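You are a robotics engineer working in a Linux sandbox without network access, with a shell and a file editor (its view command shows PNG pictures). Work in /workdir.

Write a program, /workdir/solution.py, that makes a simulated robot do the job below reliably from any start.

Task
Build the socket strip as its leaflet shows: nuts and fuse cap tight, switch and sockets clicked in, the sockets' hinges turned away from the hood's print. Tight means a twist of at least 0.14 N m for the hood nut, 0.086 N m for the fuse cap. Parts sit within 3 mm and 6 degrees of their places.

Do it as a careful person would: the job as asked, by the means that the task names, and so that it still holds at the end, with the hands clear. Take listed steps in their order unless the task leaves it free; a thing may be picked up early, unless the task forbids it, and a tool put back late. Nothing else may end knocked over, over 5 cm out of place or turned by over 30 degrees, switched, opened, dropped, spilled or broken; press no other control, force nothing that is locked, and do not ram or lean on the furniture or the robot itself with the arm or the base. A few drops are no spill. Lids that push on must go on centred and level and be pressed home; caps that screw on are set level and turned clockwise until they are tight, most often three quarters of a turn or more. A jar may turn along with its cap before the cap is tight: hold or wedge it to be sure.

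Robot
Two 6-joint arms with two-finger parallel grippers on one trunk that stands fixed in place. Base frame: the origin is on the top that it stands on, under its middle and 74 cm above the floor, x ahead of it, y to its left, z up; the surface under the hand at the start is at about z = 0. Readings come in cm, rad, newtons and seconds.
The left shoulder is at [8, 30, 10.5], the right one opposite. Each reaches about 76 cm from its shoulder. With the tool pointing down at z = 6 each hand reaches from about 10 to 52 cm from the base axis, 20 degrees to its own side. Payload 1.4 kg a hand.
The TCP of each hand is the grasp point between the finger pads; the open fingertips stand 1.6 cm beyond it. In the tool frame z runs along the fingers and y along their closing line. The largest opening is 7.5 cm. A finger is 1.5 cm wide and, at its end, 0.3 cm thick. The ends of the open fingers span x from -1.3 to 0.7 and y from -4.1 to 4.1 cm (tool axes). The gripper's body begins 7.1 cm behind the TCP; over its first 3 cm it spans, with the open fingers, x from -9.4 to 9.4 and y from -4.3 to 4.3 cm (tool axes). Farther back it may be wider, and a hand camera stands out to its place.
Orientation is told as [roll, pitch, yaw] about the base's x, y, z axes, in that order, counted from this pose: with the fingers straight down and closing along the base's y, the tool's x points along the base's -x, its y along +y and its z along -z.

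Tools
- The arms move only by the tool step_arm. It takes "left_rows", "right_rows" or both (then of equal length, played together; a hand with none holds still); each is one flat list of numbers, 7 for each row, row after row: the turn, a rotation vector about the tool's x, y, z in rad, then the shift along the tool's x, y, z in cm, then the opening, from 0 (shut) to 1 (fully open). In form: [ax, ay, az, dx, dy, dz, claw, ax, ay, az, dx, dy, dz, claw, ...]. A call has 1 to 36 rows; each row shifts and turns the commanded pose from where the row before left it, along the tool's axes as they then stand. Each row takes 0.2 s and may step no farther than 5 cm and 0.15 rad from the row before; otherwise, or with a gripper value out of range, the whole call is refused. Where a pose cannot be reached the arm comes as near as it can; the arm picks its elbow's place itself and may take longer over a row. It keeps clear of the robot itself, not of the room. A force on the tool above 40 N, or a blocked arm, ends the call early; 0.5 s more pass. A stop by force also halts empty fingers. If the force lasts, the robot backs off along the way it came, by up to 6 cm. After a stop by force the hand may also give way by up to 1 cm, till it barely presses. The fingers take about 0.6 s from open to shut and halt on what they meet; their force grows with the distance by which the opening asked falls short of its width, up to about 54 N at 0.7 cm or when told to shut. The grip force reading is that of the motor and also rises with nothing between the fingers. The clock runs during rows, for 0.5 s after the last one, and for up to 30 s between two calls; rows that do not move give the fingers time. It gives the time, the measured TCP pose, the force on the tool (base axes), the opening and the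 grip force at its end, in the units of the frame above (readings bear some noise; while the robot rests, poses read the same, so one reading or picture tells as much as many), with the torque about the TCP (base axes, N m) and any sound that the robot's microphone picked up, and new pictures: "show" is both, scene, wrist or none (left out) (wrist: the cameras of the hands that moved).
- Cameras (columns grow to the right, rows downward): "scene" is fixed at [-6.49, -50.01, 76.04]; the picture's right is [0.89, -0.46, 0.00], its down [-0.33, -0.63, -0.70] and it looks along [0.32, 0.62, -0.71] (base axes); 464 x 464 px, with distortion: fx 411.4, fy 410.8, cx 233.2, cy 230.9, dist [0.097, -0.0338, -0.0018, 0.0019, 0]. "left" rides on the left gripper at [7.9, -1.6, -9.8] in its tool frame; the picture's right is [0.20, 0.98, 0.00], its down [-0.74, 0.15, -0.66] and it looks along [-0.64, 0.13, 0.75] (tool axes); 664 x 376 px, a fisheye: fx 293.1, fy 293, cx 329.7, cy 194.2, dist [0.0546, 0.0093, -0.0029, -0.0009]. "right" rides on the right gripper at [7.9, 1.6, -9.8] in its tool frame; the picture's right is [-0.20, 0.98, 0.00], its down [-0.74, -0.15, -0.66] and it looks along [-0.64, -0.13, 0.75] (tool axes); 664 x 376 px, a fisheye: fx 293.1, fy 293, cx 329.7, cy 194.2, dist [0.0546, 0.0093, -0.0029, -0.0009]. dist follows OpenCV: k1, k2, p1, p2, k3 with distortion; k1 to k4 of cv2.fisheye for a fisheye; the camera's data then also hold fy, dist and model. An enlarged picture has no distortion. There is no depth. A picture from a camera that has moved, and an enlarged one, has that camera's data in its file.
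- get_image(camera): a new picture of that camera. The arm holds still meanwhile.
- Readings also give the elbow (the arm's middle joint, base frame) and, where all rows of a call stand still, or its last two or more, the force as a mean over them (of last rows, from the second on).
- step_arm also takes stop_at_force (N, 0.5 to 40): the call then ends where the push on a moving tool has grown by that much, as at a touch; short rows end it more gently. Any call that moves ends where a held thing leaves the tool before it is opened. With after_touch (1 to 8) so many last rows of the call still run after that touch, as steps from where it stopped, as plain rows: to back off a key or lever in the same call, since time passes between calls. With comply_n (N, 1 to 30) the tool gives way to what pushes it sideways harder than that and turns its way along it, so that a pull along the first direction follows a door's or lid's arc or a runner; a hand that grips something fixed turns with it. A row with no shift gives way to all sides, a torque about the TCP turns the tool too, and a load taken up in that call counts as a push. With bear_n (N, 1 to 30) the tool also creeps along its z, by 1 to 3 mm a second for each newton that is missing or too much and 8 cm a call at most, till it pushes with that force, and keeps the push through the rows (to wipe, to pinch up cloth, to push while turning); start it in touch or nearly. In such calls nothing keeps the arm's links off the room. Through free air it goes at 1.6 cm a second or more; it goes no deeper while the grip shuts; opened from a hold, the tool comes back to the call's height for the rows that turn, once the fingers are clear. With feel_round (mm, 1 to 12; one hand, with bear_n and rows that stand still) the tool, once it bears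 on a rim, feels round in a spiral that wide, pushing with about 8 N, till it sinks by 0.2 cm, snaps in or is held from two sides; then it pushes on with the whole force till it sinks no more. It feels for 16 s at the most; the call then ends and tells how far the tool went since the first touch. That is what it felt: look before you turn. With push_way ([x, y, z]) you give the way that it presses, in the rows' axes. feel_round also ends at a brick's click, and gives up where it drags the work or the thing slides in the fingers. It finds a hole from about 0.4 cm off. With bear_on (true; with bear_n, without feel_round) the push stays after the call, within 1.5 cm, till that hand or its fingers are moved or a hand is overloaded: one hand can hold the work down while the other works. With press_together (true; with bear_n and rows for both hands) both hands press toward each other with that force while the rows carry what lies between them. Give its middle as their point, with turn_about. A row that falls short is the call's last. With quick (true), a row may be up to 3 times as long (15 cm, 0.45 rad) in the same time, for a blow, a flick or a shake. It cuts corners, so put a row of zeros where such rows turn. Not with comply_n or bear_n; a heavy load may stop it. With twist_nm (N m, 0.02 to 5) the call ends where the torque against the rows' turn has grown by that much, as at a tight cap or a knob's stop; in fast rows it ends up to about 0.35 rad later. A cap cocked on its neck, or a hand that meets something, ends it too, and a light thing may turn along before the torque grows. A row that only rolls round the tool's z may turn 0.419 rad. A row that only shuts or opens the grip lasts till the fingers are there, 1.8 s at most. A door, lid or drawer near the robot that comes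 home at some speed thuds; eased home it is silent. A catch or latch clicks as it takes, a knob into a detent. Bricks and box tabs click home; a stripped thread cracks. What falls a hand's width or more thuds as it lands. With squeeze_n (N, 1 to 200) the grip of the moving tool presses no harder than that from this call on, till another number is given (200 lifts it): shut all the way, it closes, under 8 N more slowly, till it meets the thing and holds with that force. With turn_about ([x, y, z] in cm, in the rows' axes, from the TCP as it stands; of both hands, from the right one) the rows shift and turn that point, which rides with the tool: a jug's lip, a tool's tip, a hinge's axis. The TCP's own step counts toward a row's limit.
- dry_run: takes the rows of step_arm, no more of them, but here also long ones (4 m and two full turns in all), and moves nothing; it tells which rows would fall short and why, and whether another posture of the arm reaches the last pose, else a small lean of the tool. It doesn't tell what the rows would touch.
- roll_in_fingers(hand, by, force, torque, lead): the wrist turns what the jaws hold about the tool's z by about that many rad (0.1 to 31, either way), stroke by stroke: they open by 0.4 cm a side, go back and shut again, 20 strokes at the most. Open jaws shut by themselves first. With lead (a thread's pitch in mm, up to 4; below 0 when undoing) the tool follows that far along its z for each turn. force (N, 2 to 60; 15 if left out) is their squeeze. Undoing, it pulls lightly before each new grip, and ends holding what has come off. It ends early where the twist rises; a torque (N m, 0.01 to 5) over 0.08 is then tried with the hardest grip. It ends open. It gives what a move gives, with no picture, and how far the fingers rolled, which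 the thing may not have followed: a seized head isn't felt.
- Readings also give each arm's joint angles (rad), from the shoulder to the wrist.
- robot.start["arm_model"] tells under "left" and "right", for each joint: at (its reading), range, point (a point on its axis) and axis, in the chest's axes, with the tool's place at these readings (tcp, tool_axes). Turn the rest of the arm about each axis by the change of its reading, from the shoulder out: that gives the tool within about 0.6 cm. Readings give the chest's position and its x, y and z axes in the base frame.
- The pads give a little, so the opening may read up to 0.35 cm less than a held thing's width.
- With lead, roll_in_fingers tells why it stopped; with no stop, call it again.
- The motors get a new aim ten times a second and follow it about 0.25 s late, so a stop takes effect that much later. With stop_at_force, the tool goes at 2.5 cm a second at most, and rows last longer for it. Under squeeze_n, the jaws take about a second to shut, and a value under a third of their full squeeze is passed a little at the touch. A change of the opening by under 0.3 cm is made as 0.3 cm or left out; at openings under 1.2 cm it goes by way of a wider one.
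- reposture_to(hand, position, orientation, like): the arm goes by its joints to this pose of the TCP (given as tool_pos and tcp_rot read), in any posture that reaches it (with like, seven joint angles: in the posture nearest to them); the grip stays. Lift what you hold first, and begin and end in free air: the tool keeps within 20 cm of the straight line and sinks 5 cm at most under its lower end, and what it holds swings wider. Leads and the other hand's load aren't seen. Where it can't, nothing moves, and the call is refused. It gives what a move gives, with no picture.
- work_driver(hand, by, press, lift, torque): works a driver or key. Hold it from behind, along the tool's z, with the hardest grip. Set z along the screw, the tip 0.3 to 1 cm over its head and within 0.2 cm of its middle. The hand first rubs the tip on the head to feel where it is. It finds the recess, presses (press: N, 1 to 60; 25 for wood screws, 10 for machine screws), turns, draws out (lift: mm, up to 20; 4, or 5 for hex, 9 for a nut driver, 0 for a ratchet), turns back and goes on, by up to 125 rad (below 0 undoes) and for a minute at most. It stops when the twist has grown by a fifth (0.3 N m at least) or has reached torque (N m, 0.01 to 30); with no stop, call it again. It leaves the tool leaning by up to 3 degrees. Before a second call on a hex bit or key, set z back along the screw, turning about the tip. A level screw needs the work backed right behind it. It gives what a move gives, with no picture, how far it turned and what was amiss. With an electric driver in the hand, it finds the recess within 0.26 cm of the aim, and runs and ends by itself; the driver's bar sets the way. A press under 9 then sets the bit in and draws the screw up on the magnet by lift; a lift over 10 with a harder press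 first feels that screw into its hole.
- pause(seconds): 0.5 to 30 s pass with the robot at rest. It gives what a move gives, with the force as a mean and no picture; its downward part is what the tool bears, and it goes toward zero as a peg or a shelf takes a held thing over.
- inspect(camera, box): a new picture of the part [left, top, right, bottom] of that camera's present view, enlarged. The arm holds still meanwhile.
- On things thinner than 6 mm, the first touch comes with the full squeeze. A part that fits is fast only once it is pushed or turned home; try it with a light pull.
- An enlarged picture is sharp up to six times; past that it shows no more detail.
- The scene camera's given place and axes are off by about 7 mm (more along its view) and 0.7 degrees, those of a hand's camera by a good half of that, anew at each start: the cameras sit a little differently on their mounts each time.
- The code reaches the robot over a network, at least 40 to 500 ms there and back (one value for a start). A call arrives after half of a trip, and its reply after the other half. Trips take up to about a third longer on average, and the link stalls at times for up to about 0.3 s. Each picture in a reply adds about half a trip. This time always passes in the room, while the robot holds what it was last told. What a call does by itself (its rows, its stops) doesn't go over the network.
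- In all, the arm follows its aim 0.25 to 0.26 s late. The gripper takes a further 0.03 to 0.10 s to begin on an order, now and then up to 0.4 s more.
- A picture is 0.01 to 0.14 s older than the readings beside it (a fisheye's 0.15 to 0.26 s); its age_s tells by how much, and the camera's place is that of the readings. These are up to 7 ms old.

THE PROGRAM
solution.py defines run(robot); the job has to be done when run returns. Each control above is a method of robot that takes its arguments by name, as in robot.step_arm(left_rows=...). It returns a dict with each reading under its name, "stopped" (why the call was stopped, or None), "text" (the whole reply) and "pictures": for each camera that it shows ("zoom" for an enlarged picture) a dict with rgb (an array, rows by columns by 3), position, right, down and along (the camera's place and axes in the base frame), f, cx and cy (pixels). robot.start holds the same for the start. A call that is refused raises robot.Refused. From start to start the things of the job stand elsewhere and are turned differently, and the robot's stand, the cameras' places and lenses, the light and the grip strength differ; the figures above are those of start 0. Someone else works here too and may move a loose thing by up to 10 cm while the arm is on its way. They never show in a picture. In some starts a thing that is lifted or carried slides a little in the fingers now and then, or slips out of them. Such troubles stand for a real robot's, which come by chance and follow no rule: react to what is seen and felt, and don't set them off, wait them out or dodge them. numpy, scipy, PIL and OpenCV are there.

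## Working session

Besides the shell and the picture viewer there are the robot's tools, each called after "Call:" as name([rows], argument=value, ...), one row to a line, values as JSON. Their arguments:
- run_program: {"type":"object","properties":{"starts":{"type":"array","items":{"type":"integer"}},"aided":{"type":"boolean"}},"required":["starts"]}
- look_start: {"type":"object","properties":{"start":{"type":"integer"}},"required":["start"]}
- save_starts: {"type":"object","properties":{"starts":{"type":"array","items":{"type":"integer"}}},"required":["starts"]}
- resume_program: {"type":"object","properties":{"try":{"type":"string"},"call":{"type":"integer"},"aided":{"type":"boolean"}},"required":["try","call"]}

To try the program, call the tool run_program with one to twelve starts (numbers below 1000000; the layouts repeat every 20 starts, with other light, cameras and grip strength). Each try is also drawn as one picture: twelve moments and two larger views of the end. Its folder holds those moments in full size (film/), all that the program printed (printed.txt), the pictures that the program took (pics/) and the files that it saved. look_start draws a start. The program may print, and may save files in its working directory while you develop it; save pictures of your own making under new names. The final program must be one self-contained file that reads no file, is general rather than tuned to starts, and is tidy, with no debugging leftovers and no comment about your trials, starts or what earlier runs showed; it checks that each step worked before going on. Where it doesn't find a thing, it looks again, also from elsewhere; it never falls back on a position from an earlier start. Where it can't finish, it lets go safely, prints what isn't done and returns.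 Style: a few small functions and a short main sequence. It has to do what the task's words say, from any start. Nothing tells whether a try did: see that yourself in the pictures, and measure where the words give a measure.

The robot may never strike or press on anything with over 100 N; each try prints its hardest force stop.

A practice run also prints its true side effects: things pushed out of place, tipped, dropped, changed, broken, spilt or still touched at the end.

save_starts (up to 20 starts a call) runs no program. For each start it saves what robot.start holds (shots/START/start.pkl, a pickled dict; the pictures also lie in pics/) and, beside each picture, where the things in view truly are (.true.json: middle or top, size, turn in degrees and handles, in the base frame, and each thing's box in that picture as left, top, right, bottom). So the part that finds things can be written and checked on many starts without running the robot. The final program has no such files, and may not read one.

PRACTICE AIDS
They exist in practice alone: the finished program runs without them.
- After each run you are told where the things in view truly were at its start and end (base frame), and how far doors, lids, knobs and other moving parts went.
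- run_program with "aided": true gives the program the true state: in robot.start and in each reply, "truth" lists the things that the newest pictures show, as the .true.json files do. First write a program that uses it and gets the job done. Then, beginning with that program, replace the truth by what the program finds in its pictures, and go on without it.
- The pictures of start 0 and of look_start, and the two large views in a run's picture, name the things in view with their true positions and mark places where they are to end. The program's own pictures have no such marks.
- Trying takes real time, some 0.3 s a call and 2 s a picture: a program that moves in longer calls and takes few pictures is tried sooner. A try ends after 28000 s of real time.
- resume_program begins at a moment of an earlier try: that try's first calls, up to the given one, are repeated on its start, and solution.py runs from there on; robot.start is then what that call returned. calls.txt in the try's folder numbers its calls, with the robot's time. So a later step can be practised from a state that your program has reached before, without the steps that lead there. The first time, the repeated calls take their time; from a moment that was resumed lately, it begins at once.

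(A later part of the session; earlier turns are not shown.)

```bash
cd /workdir && cat src/l_work.py src/m_fit.py src/o_main.py
```

```text
# ---------------------------------------------------------------- picking and placing

SQUEEZE = {"fuse": 15, "hood": 30}
HARDEST = 200


def in_fingers(arm, along, turn):
    """The covariance of the load's pose: it can slide along the pads and turn about the closing line."""
    back = np.kron(np.eye(2), arm.grip[:3, :3].T)
    return back @ leeway([along, 0.07, 0.6 * along], [0.2 + 0.25 * turn, turn, 0.5 + 0.25 * turn]) @ back.T


def measure_load(scene, picture, along, turn):
    """Fit the part in the hand; a good fit corrects the grip."""
    arm = picture.arm
    fit = scene.match(picture, Body(arm.load.shape, picture.tool @ arm.grip), in_fingers(arm, along, turn))
    if fit.quality > GOOD:
        arm.grip = inv(picture.tool) @ fit.frame
    return fit.quality > GOOD


def look_at_load(scene, arm):
    """Find how the load lies in the fingers, even if it has slid."""
    part = arm.load
    picture = arm.picture(apply(arm.tool @ arm.grip, (part.low + part.high) / 2), max(part.radius + 1.5, 4))
    return measure_load(scene, picture, 0.2, 1) or measure_load(scene, picture, 0.6, 10)


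def grasp(arm, tool, width, squeeze):
    """Bring the open fingers round something that is so wide, and close them."""
    move(arm, shift(z=0.25) @ tool)
    settle(arm, tool, 0.12, 2)
    if norm((arm.tool - tool)[:3, 3] * [1, 1, 0.7]) > 0.5:
        arm.snags.append(arm.read)
        raise Failure(f"the {arm.hand} hand does not get to its grip")
    arm.play([arm.read])
    set_fingers(arm, 0, squeeze_n=squeeze)
    if abs(arm.width + 0.05 - width) > 0.4:
        set_fingers(arm, min(max(width, arm.width) + 1, WIDEST))
        raise Failure(f"the {arm.hand} fingers missed their grip")


def reach_for(scene, part, grip, least):
    """Bring the open hand over a part; returns whether that is seen where it was thought to be, and within reach."""
    before, tool = part.frame, tool_for(grip.hold, grip.tilt, grip.lean)
    grip.arm.opening = grip.gape
    travel(grip.arm, raised(grip.arm, part.frame @ tool, apply(part.frame, part.shape.points)[:, 2].max() + 1))
    for _ in range(3):
        expected = inv(grip.arm.tool) @ part.frame
        if not confirm(scene, grip.arm, part, least):
            search(scene, part)
            return False
        if norm((inv(grip.arm.tool) @ part.frame - expected)[:3, 3]) < 0.5:
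            break
    return part.is_near(before, 1.5, 12) and risk(scene, grip.arm, part, part.frame @ tool, grip.gape, 1.8) < np.inf


def pick(scene, part, grip):
    arm = grip.arm
    grasp(arm, part.frame @ tool_for(grip.hold, grip.tilt, grip.lean), grip.hold.width, SQUEEZE.get(part.kind, 45))
    # The pads centre the part; the rest is as the hand has met it.
    ideal, met = inv(holding(part, grip)), inv(arm.tool) @ part.frame
    along, _, down = apply(met, grip.hold.tips) - apply(ideal, grip.hold.tips)
    arm.load, arm.grip, part.fallen = part, shift(along, 0, down) @ ideal, False
    if part.frame[2, 3] > 0.2:
        ease_up(arm, 2)
    travel(arm, raised(arm, arm.tool))
    if not look_at_load(scene, arm):
        raise Failure(f"the {part.name} is not to be seen in the fingers")


def release(arm):
    """Open the fingers a little round the load."""
    part = arm.load
    part.frame, arm.load = arm.tool @ arm.grip, None
    arm.play([arm.read])
    set_fingers(arm, WIDEST if part.kind == "hood" else max(arm.width + 0.8, 1.3))


def let_go(arm):
    """Release the load and draw the fingers off it."""
    part = arm.load
    release(arm)
    ease_up(arm, apply(part.frame, part.shape.points)[:, 2].max() - lowest(arm, arm.tool) + 0.8)


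def put_down(scene, arm, place):
    part = arm.load
    travel(arm, shift(z=1) @ place @ inv(arm.grip))
    arm.play(shaking(straight(arm, arm.tool, shift(z=-0.15) @ place @ inv(arm.grip), 0.2), 1.2, 0.6))
    let_go(arm)
    part.frame = flat(part.frame)


def set_aside(scene, arm):
    put_down(scene, arm, max(free_places(scene, arm.load), key=lambda place: freedom(arm, place @ inv(arm.grip))))


def fetch(scene, part):
    """Take the part in a grip that can seat it, by way of a free place if need be; returns the arm."""
    least = SURE
    for _ in range(7):
        for arm in scene.arms:
            if arm.load is part:
                return arm
        grip, direct = choose_grip(scene, part)
        if direct:
            part.seat = inv(scene.strip.frame) @ shift(z=-FITS[part.kind].entry) @ grip.goal
        if not reach_for(scene, part, grip, least if part.frame[2, 3] < 0.2 or part is scene.fuse else FAIR):
            least = GOOD
            continue
        pick(scene, part, grip)
        if not direct:
            put_down(scene, grip.arm, grip.goal)
    raise Failure(f"the {part.name} cannot be brought to hand")
# ---------------------------------------------------------------- bringing parts into their seats

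# Heights over the seat at which a part first meets it and at which it comes to rest, and the spacing of trial spots.
# A part with a square foot goes in with one corner first: that corner, its dips in degrees and how far inside it starts.
Fitting = namedtuple("Fitting", "entry rest spacing corner dips insets", defaults=[(0, 0)] * 3)
FITS = {
    "bar": Fitting(0.58, 0, 0),
    "gland": Fitting(1.8, 0, 0.06, (0.13, 1.29), (12, 8), (0.14, 0.25)),
    "block": Fitting(0.5, 0.1, 0.06, (0.9, 1.9), (10, 5), (0.25, 0.25)),
    "hood": Fitting(1.9, 0, 0.1),
    "nut": Fitting(1.7, 0.6, 0.06),
    "fuse": Fitting(2.63, 1.2, 0.035),
    "cap": Fitting(0.76, 0.55, 0.035),
    "switch": Fitting(1.78, 0.7, 0.06, (0.98, 1.39), (8, 6), (0.25, 0.25)),
    "socket": Fitting(1.33, 0.2, 0.035),
}


def seat_picture(scene, arm, part):
    return arm.picture(apply(scene.strip.frame @ part.seat, (0, 0, 0.5 + FITS[part.kind].entry)),
                       min(max(part.radius + 2, 6), 12))


def look_at_seat(scene, arm, part, least=FAINT):
    """A picture of a part's seat, and where that is."""
    picture = seat_picture(scene, arm, part)
    scene.calibration.forget(scene.strip, 0.4, 2)
    strip = scene.measure(picture, scene.strip, least)
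    if strip.quality < least:
        raise Failure("the strip is not where it was")
    return picture, strip.frame @ part.seat


def sight(scene, arm, least=FAINT):
    """Look at the load and the strip together; returns where the load's seat is."""
    picture, goal = look_at_seat(scene, arm, arm.load, least)
    if not measure_load(scene, picture, 0.1, 0.7):
        look_at_load(scene, arm)
    return goal


def seating(scene, arm, part, heights):
    """Look for a part that was let go at these heights over its seat; returns the seat and its pose from there."""
    picture, goal = look_at_seat(scene, arm, part)
    spread = leeway([0.23, 0.2, 0.23], 3) if part.symmetry else leeway([0.05, 0.05, 0.23], 1)
    fit = best(scene.match(picture, Body(part.shape, goal @ shift(z=z)), spread) for z in heights)
    if fit.quality < FAIR:
        part.frame, part.entered = flat(goal), False
        raise Failure(f"the {part.name} is not to be seen at its seat")
    part.frame = fit.frame
    return goal, inv(goal) @ fit.frame


def trace(arm, goal, tool, places, step=0.1, size=1.2):
    """Shake the tool along a line of places; they are shifts of its pose in the goal's frame."""
    places = np.array(places, float)
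    way = [np.linspace(a, b, 2 + int(norm(b - a) / step))[1:] for a, b in zip(places, places[1:])]
    arm.play(shaking([arm.solve(goal @ shift(*place) @ tool) for place in np.vstack(way)], size, size))


def near_side(scene, arm):
    """The direction across the strip toward an arm."""
    across, middle = scene.strip.frame[:3, 1], scene.strip.frame[:3, 3]
    return across * np.sign(across @ (arm.chain.foot - middle))


def approach(scene, arm):
    """Carry the load to its seat. A socket's pins need more height; the hood stays aside, as it would hide the strip."""
    part = arm.load
    over = shift(z=FITS[part.kind].entry + (1.8 if part.kind == "socket" else 1)) @ scene.strip.frame @ part.seat @ inv(arm.grip)
    if part.kind == "hood":
        over = raised(arm, shift(*8 * near_side(scene, arm)) @ over, 6.7)
    travel(arm, over)


def hover(scene, arm):
    """Bring the load over its seat; returns where that is. In doubt, the strip is looked for from higher up."""
    approach(scene, arm)
    with contextlib.suppress(Failure):
        return sight(scene, arm, FAIR if arm.load.kind == "socket" else GOOD)
    search(scene, scene.strip)
    approach(scene, arm)
    return sight(scene, arm)


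def offset(arm, goal):
    """Where the load is from its goal."""
    return (inv(goal) @ arm.tool @ arm.grip)[:3, 3]


def level_way(top, bottom):
    return [shift(z=z) for z in [top] * 4 + list(np.linspace(top, bottom, max(8, int((top - bottom) / 0.17))))]


def corner_way(fit, sides):
    """Poses over the seat: a corner dips in, slides into the mouth's corner, and the part comes upright."""
    keys = np.array([(-1, 0.35, 1), (-1, -0.3, 1), (0.5, -0.35, 1), (0.6, -0.65, 0), (0.3, -0.75, 0)])
    corner, insets, dips = np.multiply(sides, [fit.corner, fit.insets, fit.dips])
    way = []
    for share in [0] * 5 + list(np.linspace(0, 4, 30)):
        inset, z, dip = (np.interp(share, range(5), column) for column in keys.T)
        way.append(shift(*corner + inset * insets, fit.entry + z) @ spin(-dip * dips[1], dip * dips[0]) @ shift(*-corner))
    return way


def corner_ways(scene, arm, goal):
    """The ways in with a corner first for which the hand has room, the best first."""
    part, fit = arm.load, FITS[arm.load.kind]
    ways = [corner_way(fit, sides) for sides in itertools.product((1, -1), repeat=2)]
    costs = [risk(scene, arm, part, goal @ shift(z=0.15) @ way[12] @ inv(arm.grip), arm.width) for way in ways]
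    upright = level_way(fit.entry + 0.4, fit.entry - 0.75)
    return [ways[index] for index in np.argsort(costs) if costs[index] < np.inf] or [upright]


def peck(arm, goal, spot, way):
    """Follow a way down on a spot of the goal with the load; returns where it has got to."""
    arm.play(shaking([arm.solve(goal @ shift(*spot) @ frame @ inv(arm.grip)) for frame in way], 1.8, 1.3))
    return offset(arm, goal)


def spiral(count, spacing):
    return spacing * np.sqrt(count) * np.array([np.cos(2.4 * count), np.sin(2.4 * count)])


def sunk(fit):
    """How far below its first touch a part is surely in the mouth of its seat."""
    return min(0.6 * (fit.entry - fit.rest), 0.33)


def tip_in(scene, arm, goal):
    """Get a square foot into the mouth of its seat, one corner first; returns where the seat is."""
    fit, ways = FITS[arm.load.kind], corner_ways(scene, arm, goal)
    for tries in range(8):
        peck(arm, goal, spiral(tries // 2, fit.spacing), ways[tries % len(ways)])
        goal = sight(scene, arm)
        if offset(arm, goal)[2] < fit.entry - sunk(fit):
            return goal
    raise Failure(f"the {arm.load.name} does not enter its seat")


def tap_round(arm, goal, spots, drop):
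    """Tap spot after spot with the load; returns whether it went down by the drop into the mouth of its seat."""
    fit, bias = FITS[arm.load.kind], np.zeros(2)
    for tries, spot in enumerate(spots):
        top = max(offset(arm, goal)[2], fit.entry + 0.4)
        *landed, height = peck(arm, goal, spot - bias, level_way(top, fit.entry - max(drop + 0.45, 0.75)))
        if height < fit.entry - drop:
            return True
        bias += np.clip(landed - spot, -0.2, 0.2) / (tries + 1.5)
    return False


def sight_in_touch(scene, arm):
    """Where the seat is, seen with the load on its rim; that height corrects the distance, which is seen poorly."""
    goal = sight(scene, arm)
    ray, error = (arm.tool @ arm.mount - arm.tool @ arm.grip)[:3, 3], offset(arm, goal)[2] - FITS[arm.load.kind].entry
    return shift(*ray / ray[2] * error * (abs(error) < 0.45)) @ goal


def tap_in(scene, arm, goal):
    """Get the load into the mouth of its seat; returns where that is.

    The cap drops so little that it first touches beside the mouth, to have a height to compare with."""
    fit = FITS[arm.load.kind]
    if tap_round(arm, goal, [np.array([0.2 * (arm.load.kind == "cap"), 0])], 0.53):
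        return goal
    for turn in range(6):
        goal = sight_in_touch(scene, arm)
        if tap_round(arm, goal, [spiral(6 * turn + count, fit.spacing * count / 5) for count in range(6)], sunk(fit)):
            return goal
    raise Failure(f"the {arm.load.name} does not enter its seat")


def sink(arm, goal):
    """Work the load down from the mouth of its seat; returns whether it got to where it comes to rest."""
    fit, misses = FITS[arm.load.kind], 0
    place = offset(arm, goal)
    while place[2] > fit.rest + 0.2 and misses < 10:
        way = level_way(place[2] + 0.3 * (misses > 0), max(place[2] - 0.7, fit.rest - 0.4))
        reached = peck(arm, goal, place[:2] + spiral(misses, fit.spacing), way)
        place, misses = (reached, 0) if reached[2] < max(place[2] - 0.25, fit.rest + 0.2) else (place, misses + 1)
    return not misses


def insert(scene, arm):
    """Bring the load from wherever it is into its seat, and as far down as it will go."""
    goal = (tip_in if any(FITS[arm.load.kind].dips) else tap_in)(scene, arm, hover(scene, arm))
    if arm.load.kind != "cap":
        sink(arm, goal)
# ---------------------------------------------------------------- the job


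def take_stock(scene, part, anew):
    """After a mishap: get the hands clear and find the strip and a lost part; to begin anew, the part is put down."""
    hints = []
    for arm in scene.arms:
        if arm.load and part.entered:
            release(arm)
        elif arm.load and arm.width < HOLDS[part.kind][0].width / 3:
            part.frame, arm.load, hints = None, None, [arm.tool[:3, 3] * [1, 1, 0]] * 2 + [part.middle]
        get_clear(arm)
    search(scene, scene.strip)
    part.fallen |= part.frame is None or (part in scene.lying() and part.frame[2, 3] < 0.2)
    if part.frame is None:
        search(scene, part, hints)
    for arm in scene.arms:
        if not arm.load:
            park(arm)
        elif anew and part is not scene.fuse:
            set_aside(scene, arm)


def mount(scene, part):
    arm = None
    for attempt in range(5):
        try:
            if attempt:
                take_stock(scene, part, anew=attempt > 1)
            arm = arm if part.entered else fetch(scene, part)
            FITTERS[part.kind](scene, arm, part)
            return scene.seat(part)
        except (Failure, scene.robot.Refused) as failure:
            print(f"{part.name}: {failure}")
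    raise Failure(f"the {part.name} could not be fitted")


def withdraw(scene):
    """Put down whatever is still held and fold the arms up."""
    for arm in scene.arms:
        with contextlib.suppress(Failure, scene.robot.Refused):
            if arm.load and arm.load.entered:
                release(arm)
            get_clear(arm)
            if arm.load:
                set_aside(scene, arm)
            park(arm)


def run(robot):
    scene = Scene(robot)
    try:
        survey(scene)
        for part in scene.kit:
            mount(scene, part)
        print("The socket strip is built.")
    except (Failure, robot.Refused) as failure:
        print(f"Stopped: {failure}. Not fitted:", ", ".join(part.name for part in scene.kit if part not in scene.seated))
    withdraw(scene)
```

```bash
cd /workdir && cat src/k_search.py src/n_fasten.py
```

```text
# ---------------------------------------------------------------- finding things

# The order in which parts are looked for: those that could be taken for others come first.
SEARCH_ORDER = ["hood", "socket", "switch", "block", "cap", "holder", "bar", "gland", "nut"]
WORK_AREA = (-26, 2.5, 0), np.array([26, 34.5])  # its middle, from the leaflet's foot, and half its size
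EYE_HEIGHT = 26


def viewpoints(scene, points, earlier, arms):
    """Arms and tool poses for looking at points on the table: the best first, and not as pictures were taken before."""
    middle, options = np.mean(points, axis=0) * [1, 1, 0], []
    for arm, yaw, tilt, side in itertools.product(arms, range(0, 360, 20), (-15, 0, 15, 30, 45), (-0.45, 0, 0.45)):
        tool = pointing((0, 0, 0), yaw, tilt)
        ray = (tool @ arm.mount)[:3, :3] @ (side, -0.45, 1)
        tool = shift(*middle + EYE_HEIGHT * ray / ray[2] - (tool @ arm.mount)[:3, 3]) @ tool
        tool = shift(z=max(CRUISE + 1 - lowest(arm, tool), 0)) @ tool
        if arm.room(tool) > ROOM and norm((tool[:3, 3] - arm.chain.foot)[:2]) > 21:
            across, down, depth = apply(inv(tool @ arm.mount), points).T
            angles, hidden = arm.solve(tool), arm.load is not None and arm.load.kind == "hood" and not side
            cost = 25 * (1 - (ray[2] / norm(ray)) ** 4) + 12 * np.hypot(across / depth, 1.8 * (down / depth + 0.45)).max()
            cost += sum(15 * max(1 - norm(angles - picture.read), 0) for picture in earlier if picture.arm is arm)
            cost += 2 * norm(angles - arm.read) + 50 * (hidden or load_gap(arm, angles) < 9)
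            options.append((cost, arm, tool))
    return [option[1:] for option in sorted(options, key=lambda option: option[0])]


def view(scene, points, earlier=(), arms=None):
    """A list with a wide picture of points on the table; it is empty if no hand can get there."""
    arms = arms or [arm for arm in scene.arms if arm.load] or scene.arms
    for arm, tool in viewpoints(scene, points, earlier, arms)[:12]:
        if clearance(scene, arm.load, tool, WIDEST) == 1 and can_reach(arm, tool, WIDEST):
            if not arm.load:
                arm.opening = WIDEST
            with contextlib.suppress(Failure):
                travel(arm, tool)
            return [arm.picture(apply(arm.tool @ arm.mount, (0, 0, 10)), 1000)]
    return []


def search(scene, part, hints=()):
    """Look for a part where it was or seems to be, then all over the work area; returns the pictures that this took."""
    part = scene.holder if part is scene.fuse and not part.fallen else part
    near = [] if part.frame is None else [part.ends(part.frame)] * 3
    pictures, least = [], GOOD if part is scene.strip else SURE
    for points in near + [[spot] for spot in [*hints, *scene.spots * 2]]:
        for _ in range(3):
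            latest = view(scene, points, pictures)
            pictures += latest
            fit = latest and scene.spot(latest, part, np.mean(points, axis=0), 18, closely=not part.is_long)
            if not fit or fit.quality < least - 0.12:
                break
            if fit.quality > least and clarity(latest[0], part, fit.frame) > 0.1:
                scene.place(part, fit.frame, pictures[-2:])
                return pictures
            points = part.ends(fit.frame)
    raise Failure(f"the {part.name} is not to be seen")


def find_workplace(scene, pictures):
    """The workplace reaches from the yellow line on the base's right to the wooden foot of the leaflet behind it."""
    x, y = scene.strip.frame[:2, 3]
    ahead, right = level_grid((x + 10, y - 14), (x + 36, y + 14), 0), level_grid((x - 15, y - 44), (x + 15, y - 18), 0)
    wood, yellow = likeness(pictures, ahead, WOOD).mean(0), likeness(pictures, right, YELLOW).mean(1)
    rise = wood[GRID:] - wood[:-GRID]
    if min(rise.max(), yellow.max()) < 0.08:
        raise Failure("the bounds of the workplace are not to be seen")
    scene.set_workplace(shift(ahead[0, rise.argmax(), 0] + 0.2, right[yellow.argmax(), 0, 1] + 31.1))


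def find_part(scene, pictures, part):
    """Find a part in pictures of the work area. Black ones, which look like shadows, always get a closer look."""
    middle, reach = apply(scene.workplace, WORK_AREA[0]), WORK_AREA[1]
    fit = scene.spot(pictures, part, middle, reach)
    if fit.quality > SURE and SIGNS[part.name][0] != BLACK:
        return scene.place(part, fit.frame, pictures)
    frames = [fit.frame] if fit.quality > FAIR else []
    frames += [tries[0] for _, tries in likely_places(pictures, part, middle[:2], reach, scene.obstacles(but=part))[:4]]
    search(scene, part, [apply(frame, part.centre) for frame in frames])


def survey(scene):
    """Find the base, look over the work area round it and note where the parts are."""
    scene.arms[0].reset_aims()
    for arm in scene.arms:
        park(arm)
        if not any(find_fingers(arm.picture(arm.tool[:3, 3], radius)) for radius in (5.6, 7, 4.8)):
            raise Failure(f"the {arm.hand} camera does not show its fingers")
    scene.spots = [(32, y, 0) for y in (20, 5, 35, -10, 50, -25)]
    pictures = search(scene, scene.strip)
    rows = [[(x, y, 0) for x in (-18, -2, 14)][::way] for y, way in ((28, 1), (10, -1), (-8, 1), (-26, -1))]
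    scene.spots = list(scene.strip.frame[:3, 3] + np.vstack(rows))
    for count, spot in enumerate(scene.spots[::-1]):
        pictures += view(scene, [spot], arms=scene.arms[1:] if count < 3 else scene.arms)
    scene.place(scene.strip, scene.strip.frame, pictures)
    find_workplace(scene, pictures)
    for part in (part for kind in SEARCH_ORDER for part in scene.parts if part.kind == kind):
        find_part(scene, pictures, part)
    for picture in pictures:
        picture.update()
    find_workplace(scene, pictures)


def confirm(scene, arm, part, least):
    """Look closely at a part under the hand and correct its place; returns whether it was seen there."""
    in_holder = part is scene.fuse and not part.fallen and part.frame[2, 3] < 1
    part = scene.holder if in_holder else part
    picture = arm.picture(part.middle, max(part.radius + 1.5, 4.5))
    if part.fallen:
        fit = scene.match(picture, part.body, leeway(0.6, 6))
        if fit.quality > least:
            part.lie(fit.frame, picture.eye)
        if part.fallen:
            return fit.quality > least
    scene.calibration.forget(part, 0.4, 4)
    fit = scene.match(picture, part.body, scene.calibration.expect(picture, part)[1])
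    if part.frame[2, 3] < 0.2 and part.radius < 4:
        rival = scene.spot([picture], part, part.middle, 2.5)
        if rival.quality > max(fit.quality + 0.015, least) and not part.is_near(rival.frame, 0.5, 10):
            fit, part.frame = rival, flat(rival.frame)
    if fit.quality > least:
        scene.measure(picture, part, FAIR)
        scene.make_room(part)
    if in_holder:
        scene.fuse.frame = part.frame @ shift(z=0.4)
    return fit.quality > least
# ---------------------------------------------------------------- the ways in which parts are fitted

TWIST = 0.2  # N m at which a nut or the cap is left
SNAP_FORCES = (37, 41, 45)
PRESS_POINTS = {"switch": (0, -0.3, 2.42), "socket": (0, 0, 3.73)}  # the switch's is on the rocker's low half


def sweep(arm, goal, tool, x):
    """Push a bar from side to side between the open fingers, so that its ends pass over their slots."""
    set_fingers(arm, 1.0)
    trace(arm, goal, tool, [(x, y, 0) for y in (0, 0.6, -0.6, 0.6, 0)], 0.12)


def nudge(arm, goal, tool, push):
    """Draw a bar along by the push with a light grip, and sweep it."""
    x = (inv(goal) @ arm.tool)[0, 3] - tool[0, 3]
    set_fingers(arm, 0, squeeze_n=6)
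    trace(arm, goal, tool, [(x, 0, 0), (x + push, 0, 0)], 0.08)
    sweep(arm, goal, tool, x + push - 0.15 * np.sign(push))


def bar_rest(scene, arm, part, goal, tool):
    """Look at a bar from where both its ends show; returns its seat, its pose from there and which ends are up."""
    ease_up(arm, 1.4)
    arm.opening = 3.5
    move(arm, goal @ shift(z=1.6) @ tool @ shift(1.5))
    picture, goal = look_at_seat(scene, arm, part)
    fits, lift = {}, FITS["bar"].entry
    for low, high in itertools.product((0, 1), repeat=2):
        frame = goal @ shift(z=lift * (low + high) / 2) @ pose(turn=(0, lift * (low - high) / (2 * part.high[0]), 0))
        fits[low, high] = scene.match(picture, Body(part.shape, frame), leeway([0.23, 0.15, 0.05], [2, 0.25, 1]))
    ends = max(fits, key=lambda ends: fits[ends].quality)
    if fits[ends].quality < FAIR:
        part.frame = flat(goal)
        raise Failure(f"the {part.name} is not to be seen at its seat")
    part.frame = fits[ends].frame
    return goal, inv(goal) @ part.frame, ends


def lay_bar(scene, arm, part):
    """Set a bar on its slots and nudge it till its own weight drops it in, one end after the other."""
    goal, near = hover(scene, arm), np.sign(arm.grip[0, 0])
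    held = inv(arm.grip)
    tool = pointing((held[0, 3], 0, 0.85 + FINGERTIP), heading(held @ DOWN))
    x, touch = -0.3 * near, held[2, 3] + FITS["bar"].entry - tool[2, 3]
    trace(arm, goal, tool, [(x, 0, touch + 1), (x, 0, touch + 0.4), (x, 0, touch - 0.1)], 0.07, 1.6)
    arm.load, part.frame = None, goal
    sweep(arm, goal, tool, x)
    push = 0.8 * near
    for _ in range(8):
        nudge(arm, goal, tool, push)
        goal, off, (low, high) = bar_rest(scene, arm, part, goal, tool)
        if not low and not high and norm(off[:2, 3]) < 0.2:
            return ease_up(arm, 1)
        push = 0.55 * (low - high) - off[0, 3] if low != high else -0.4 * np.sign(off[0, 3]) - off[0, 3]
        arm.opening = 1.3
        trace(arm, goal, tool, [(0, off[1, 3], z) for z in (1.6, 1, 0)], 0.15)
    raise Failure(f"the {part.name} does not drop into its slots")


def check_home(scene, arm, part, height):
    _, off = seating(scene, arm, part, [0, 0.5])
    if norm(off[:2, 3]) > 0.3 or off[2, 3] > height:
        raise Failure(f"the {part.name} has not gone home")


def set_in(scene, arm, part):
    """Fit a part that its own weight takes home."""
    insert(scene, arm)
    let_go(arm)
    check_home(scene, arm, part, 0.3)


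def lower_hood(scene, arm):
    """Bring the hood over the studs and down into the base's rim; returns whether it got there."""
    goal, fit = hover(scene, arm), FITS["hood"]
    move(arm, raised(arm, goal @ inv(arm.grip), 6.4))
    trace(arm, goal, inv(arm.grip), [(0, 0, 6), (0, 0, fit.entry + 0.5)], 0.3)
    spots = [spiral(max(count - 1, 0), fit.spacing) for count in range(8)]
    return tap_round(arm, goal, spots, sunk(fit)) and sink(arm, goal)


def hood_is_down(scene, picture, part):
    """Whether the hood, seen from the side, stands upright and as deep in the base's rim as it should."""
    hood = best(scene.match(picture, Body(part.shape, part.frame @ shift(z=z)), leeway([0.5, 0.5, 0.3], [3, 1, 2]))
                for z in (0, 0.5))
    base = Body(scene.strip.shape, hood.frame @ shift(z=-0.3) @ inv(part.seat))
    height = 0.3 - scan(picture, base, [picture.fingers, Body(part.shape, hood.frame)], 2, 0.6)[2, 3]
    return hood.quality > FAIR and height < 0.3 and abs(hood.frame[2, 1]) < np.radians(2.2)


def set_hood(scene, arm, part):
    """Fit the hood and look at both its ends; if it rides on the rim, it is taken off again."""
    if not any(lower_hood(scene, arm) for _ in range(4)):
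        raise Failure("the hood does not go down")
    let_go(arm)
    scene.strip.frame = flat(part.frame @ inv(part.seat))
    part.frame, (x, y, _) = scene.strip.frame @ part.seat, near_side(scene, arm)
    travel(arm, raised(arm, pointing(part.middle + [6 * x, 6 * y, 0], np.degrees(np.arctan2(-y, -x)), 15), 10.5))
    if not all(hood_is_down(scene, arm.picture(apply(part.frame, (end, 0, 1.7)), 6.5), part) for end in both(12)):
        fetch(scene, part)
        raise Failure("the hood rides on the base's rim")


def start_in(scene, arm, part):
    """Leave the part in its seat to be fastened, unless it is there from an earlier attempt."""
    if not part.entered:
        insert(scene, arm)
        if norm(offset(arm, sight(scene, arm))[:2]) > 0.65:
            raise Failure(f"the {part.name} has gone down beside its seat")
        let_go(arm)
        part.entered = True


def come_over(arm, tool):
    if norm((arm.tool - tool)[:2, 3]) > 2:
        travel(arm, tool)


def drop_fuse(scene, arm, part):
    start_in(scene, arm, part)
    part.shape = fuse_shape(side=(70, 70, 70), top=(128, 128, 128))
    come_over(arm, scene.strip.frame @ part.seat @ shift(z=2.5) @ inv(arm.grip))
    check_home(scene, arm, part, 0.6)


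def stroke(arm, point, width, yaws):
    """Grip a knob at the point and turn it through the yaws, pressing down so that the strip cannot turn along.

    Returns after how many degrees the twist rose, if it did."""
    now = np.mean(yaws) + wrap(heading(arm.tool @ DOWN) - np.mean(yaws))
    back = np.linspace(now, yaws[0], 2 + int(abs(now - yaws[0]) / 8))
    arm.play([arm.solve(pointing(point, yaw)) for yaw in back] + shaking([arm.solve(pointing(point, yaws[0]))] * 5, 1.8, 0.6))
    set_fingers(arm, 0, squeeze_n=HARDEST)
    if abs(arm.width + 0.1 - width) > 0.4:
        raise Failure("the fingers missed the knob")
    route = [pushing(arm, arm.solve(pointing(point, yaw)), 22) for yaw in yaws]
    arm.play(route[:1] * 2)
    stopped = not arm.play(route, twist_nm=TWIST)
    arm.play([arm.read])
    set_fingers(arm, width + 1.2)
    return abs(wrap(yaws[0] - heading(arm.tool @ DOWN))) if stopped else np.inf


def screw_on(scene, arm, part):
    """Fit a nut or the cap: it is tight when it is down and the twist rises again at once in a slow stroke."""
    width, stopped = HOLDS[part.kind][0].width, False
    start_in(scene, arm, part)
    arm.opening = width + 1.2
    over = apply(scene.strip.frame @ part.seat, (0, 0, 2.6 + FINGERTIP))
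    come_over(arm, pointing(over, yaw_span(arm, over)[1]))
    for count in range(24):
        if stopped or count % 4 == 0:
            goal, off = seating(scene, arm, part, [0, 0.4])
            point = apply(goal, (0, 0, 0.7 + FINGERTIP))
            first, *_, last = yaw_span(arm, point)
        slowly = stopped and (off[2, 3] < 0.3 or count > 5)
        yaws = np.arange(50, -50, -3) + (first + last) / 2 if slowly else np.arange(first, last, -7.5)
        turned = stroke(arm, point, width, yaws)
        if slowly and turned < 30:
            return ease_up(arm, 2)
        stopped = turned < np.inf
    raise Failure(f"the {part.name} does not get tight")


def snap_in(scene, arm, part):
    """Press a part home with the shut fingertips on its top, till it is heard to snap."""
    start_in(scene, arm, part)
    tool = pointing(np.add(PRESS_POINTS[part.kind], (0, 0, FINGERTIP)), heading(inv(arm.grip) @ DOWN))
    come_over(arm, scene.strip.frame @ part.seat @ shift(z=1.5) @ tool)
    goal, off = seating(scene, arm, part, [0.1, 0.6])
    set_fingers(arm, 0, squeeze_n=15)
    for force in SNAP_FORCES:
        trace(arm, goal, tool, [(0, 0, off[2, 3] + z) for z in (0.9, 0.5, -0.25)])
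        press(arm, force)
        ease_up(arm, 0.9)
        if arm.snaps + arm.partner.snaps > sum(each.kind in PRESS_POINTS for each in scene.seated):
            return
    raise Failure(f"the {part.name} does not click in")


FITTERS = {"bar": lay_bar, "gland": set_in, "block": set_in, "hood": set_hood, "nut": screw_on, "fuse": drop_fuse,
           "cap": screw_on, "switch": snap_in, "socket": snap_in}
```

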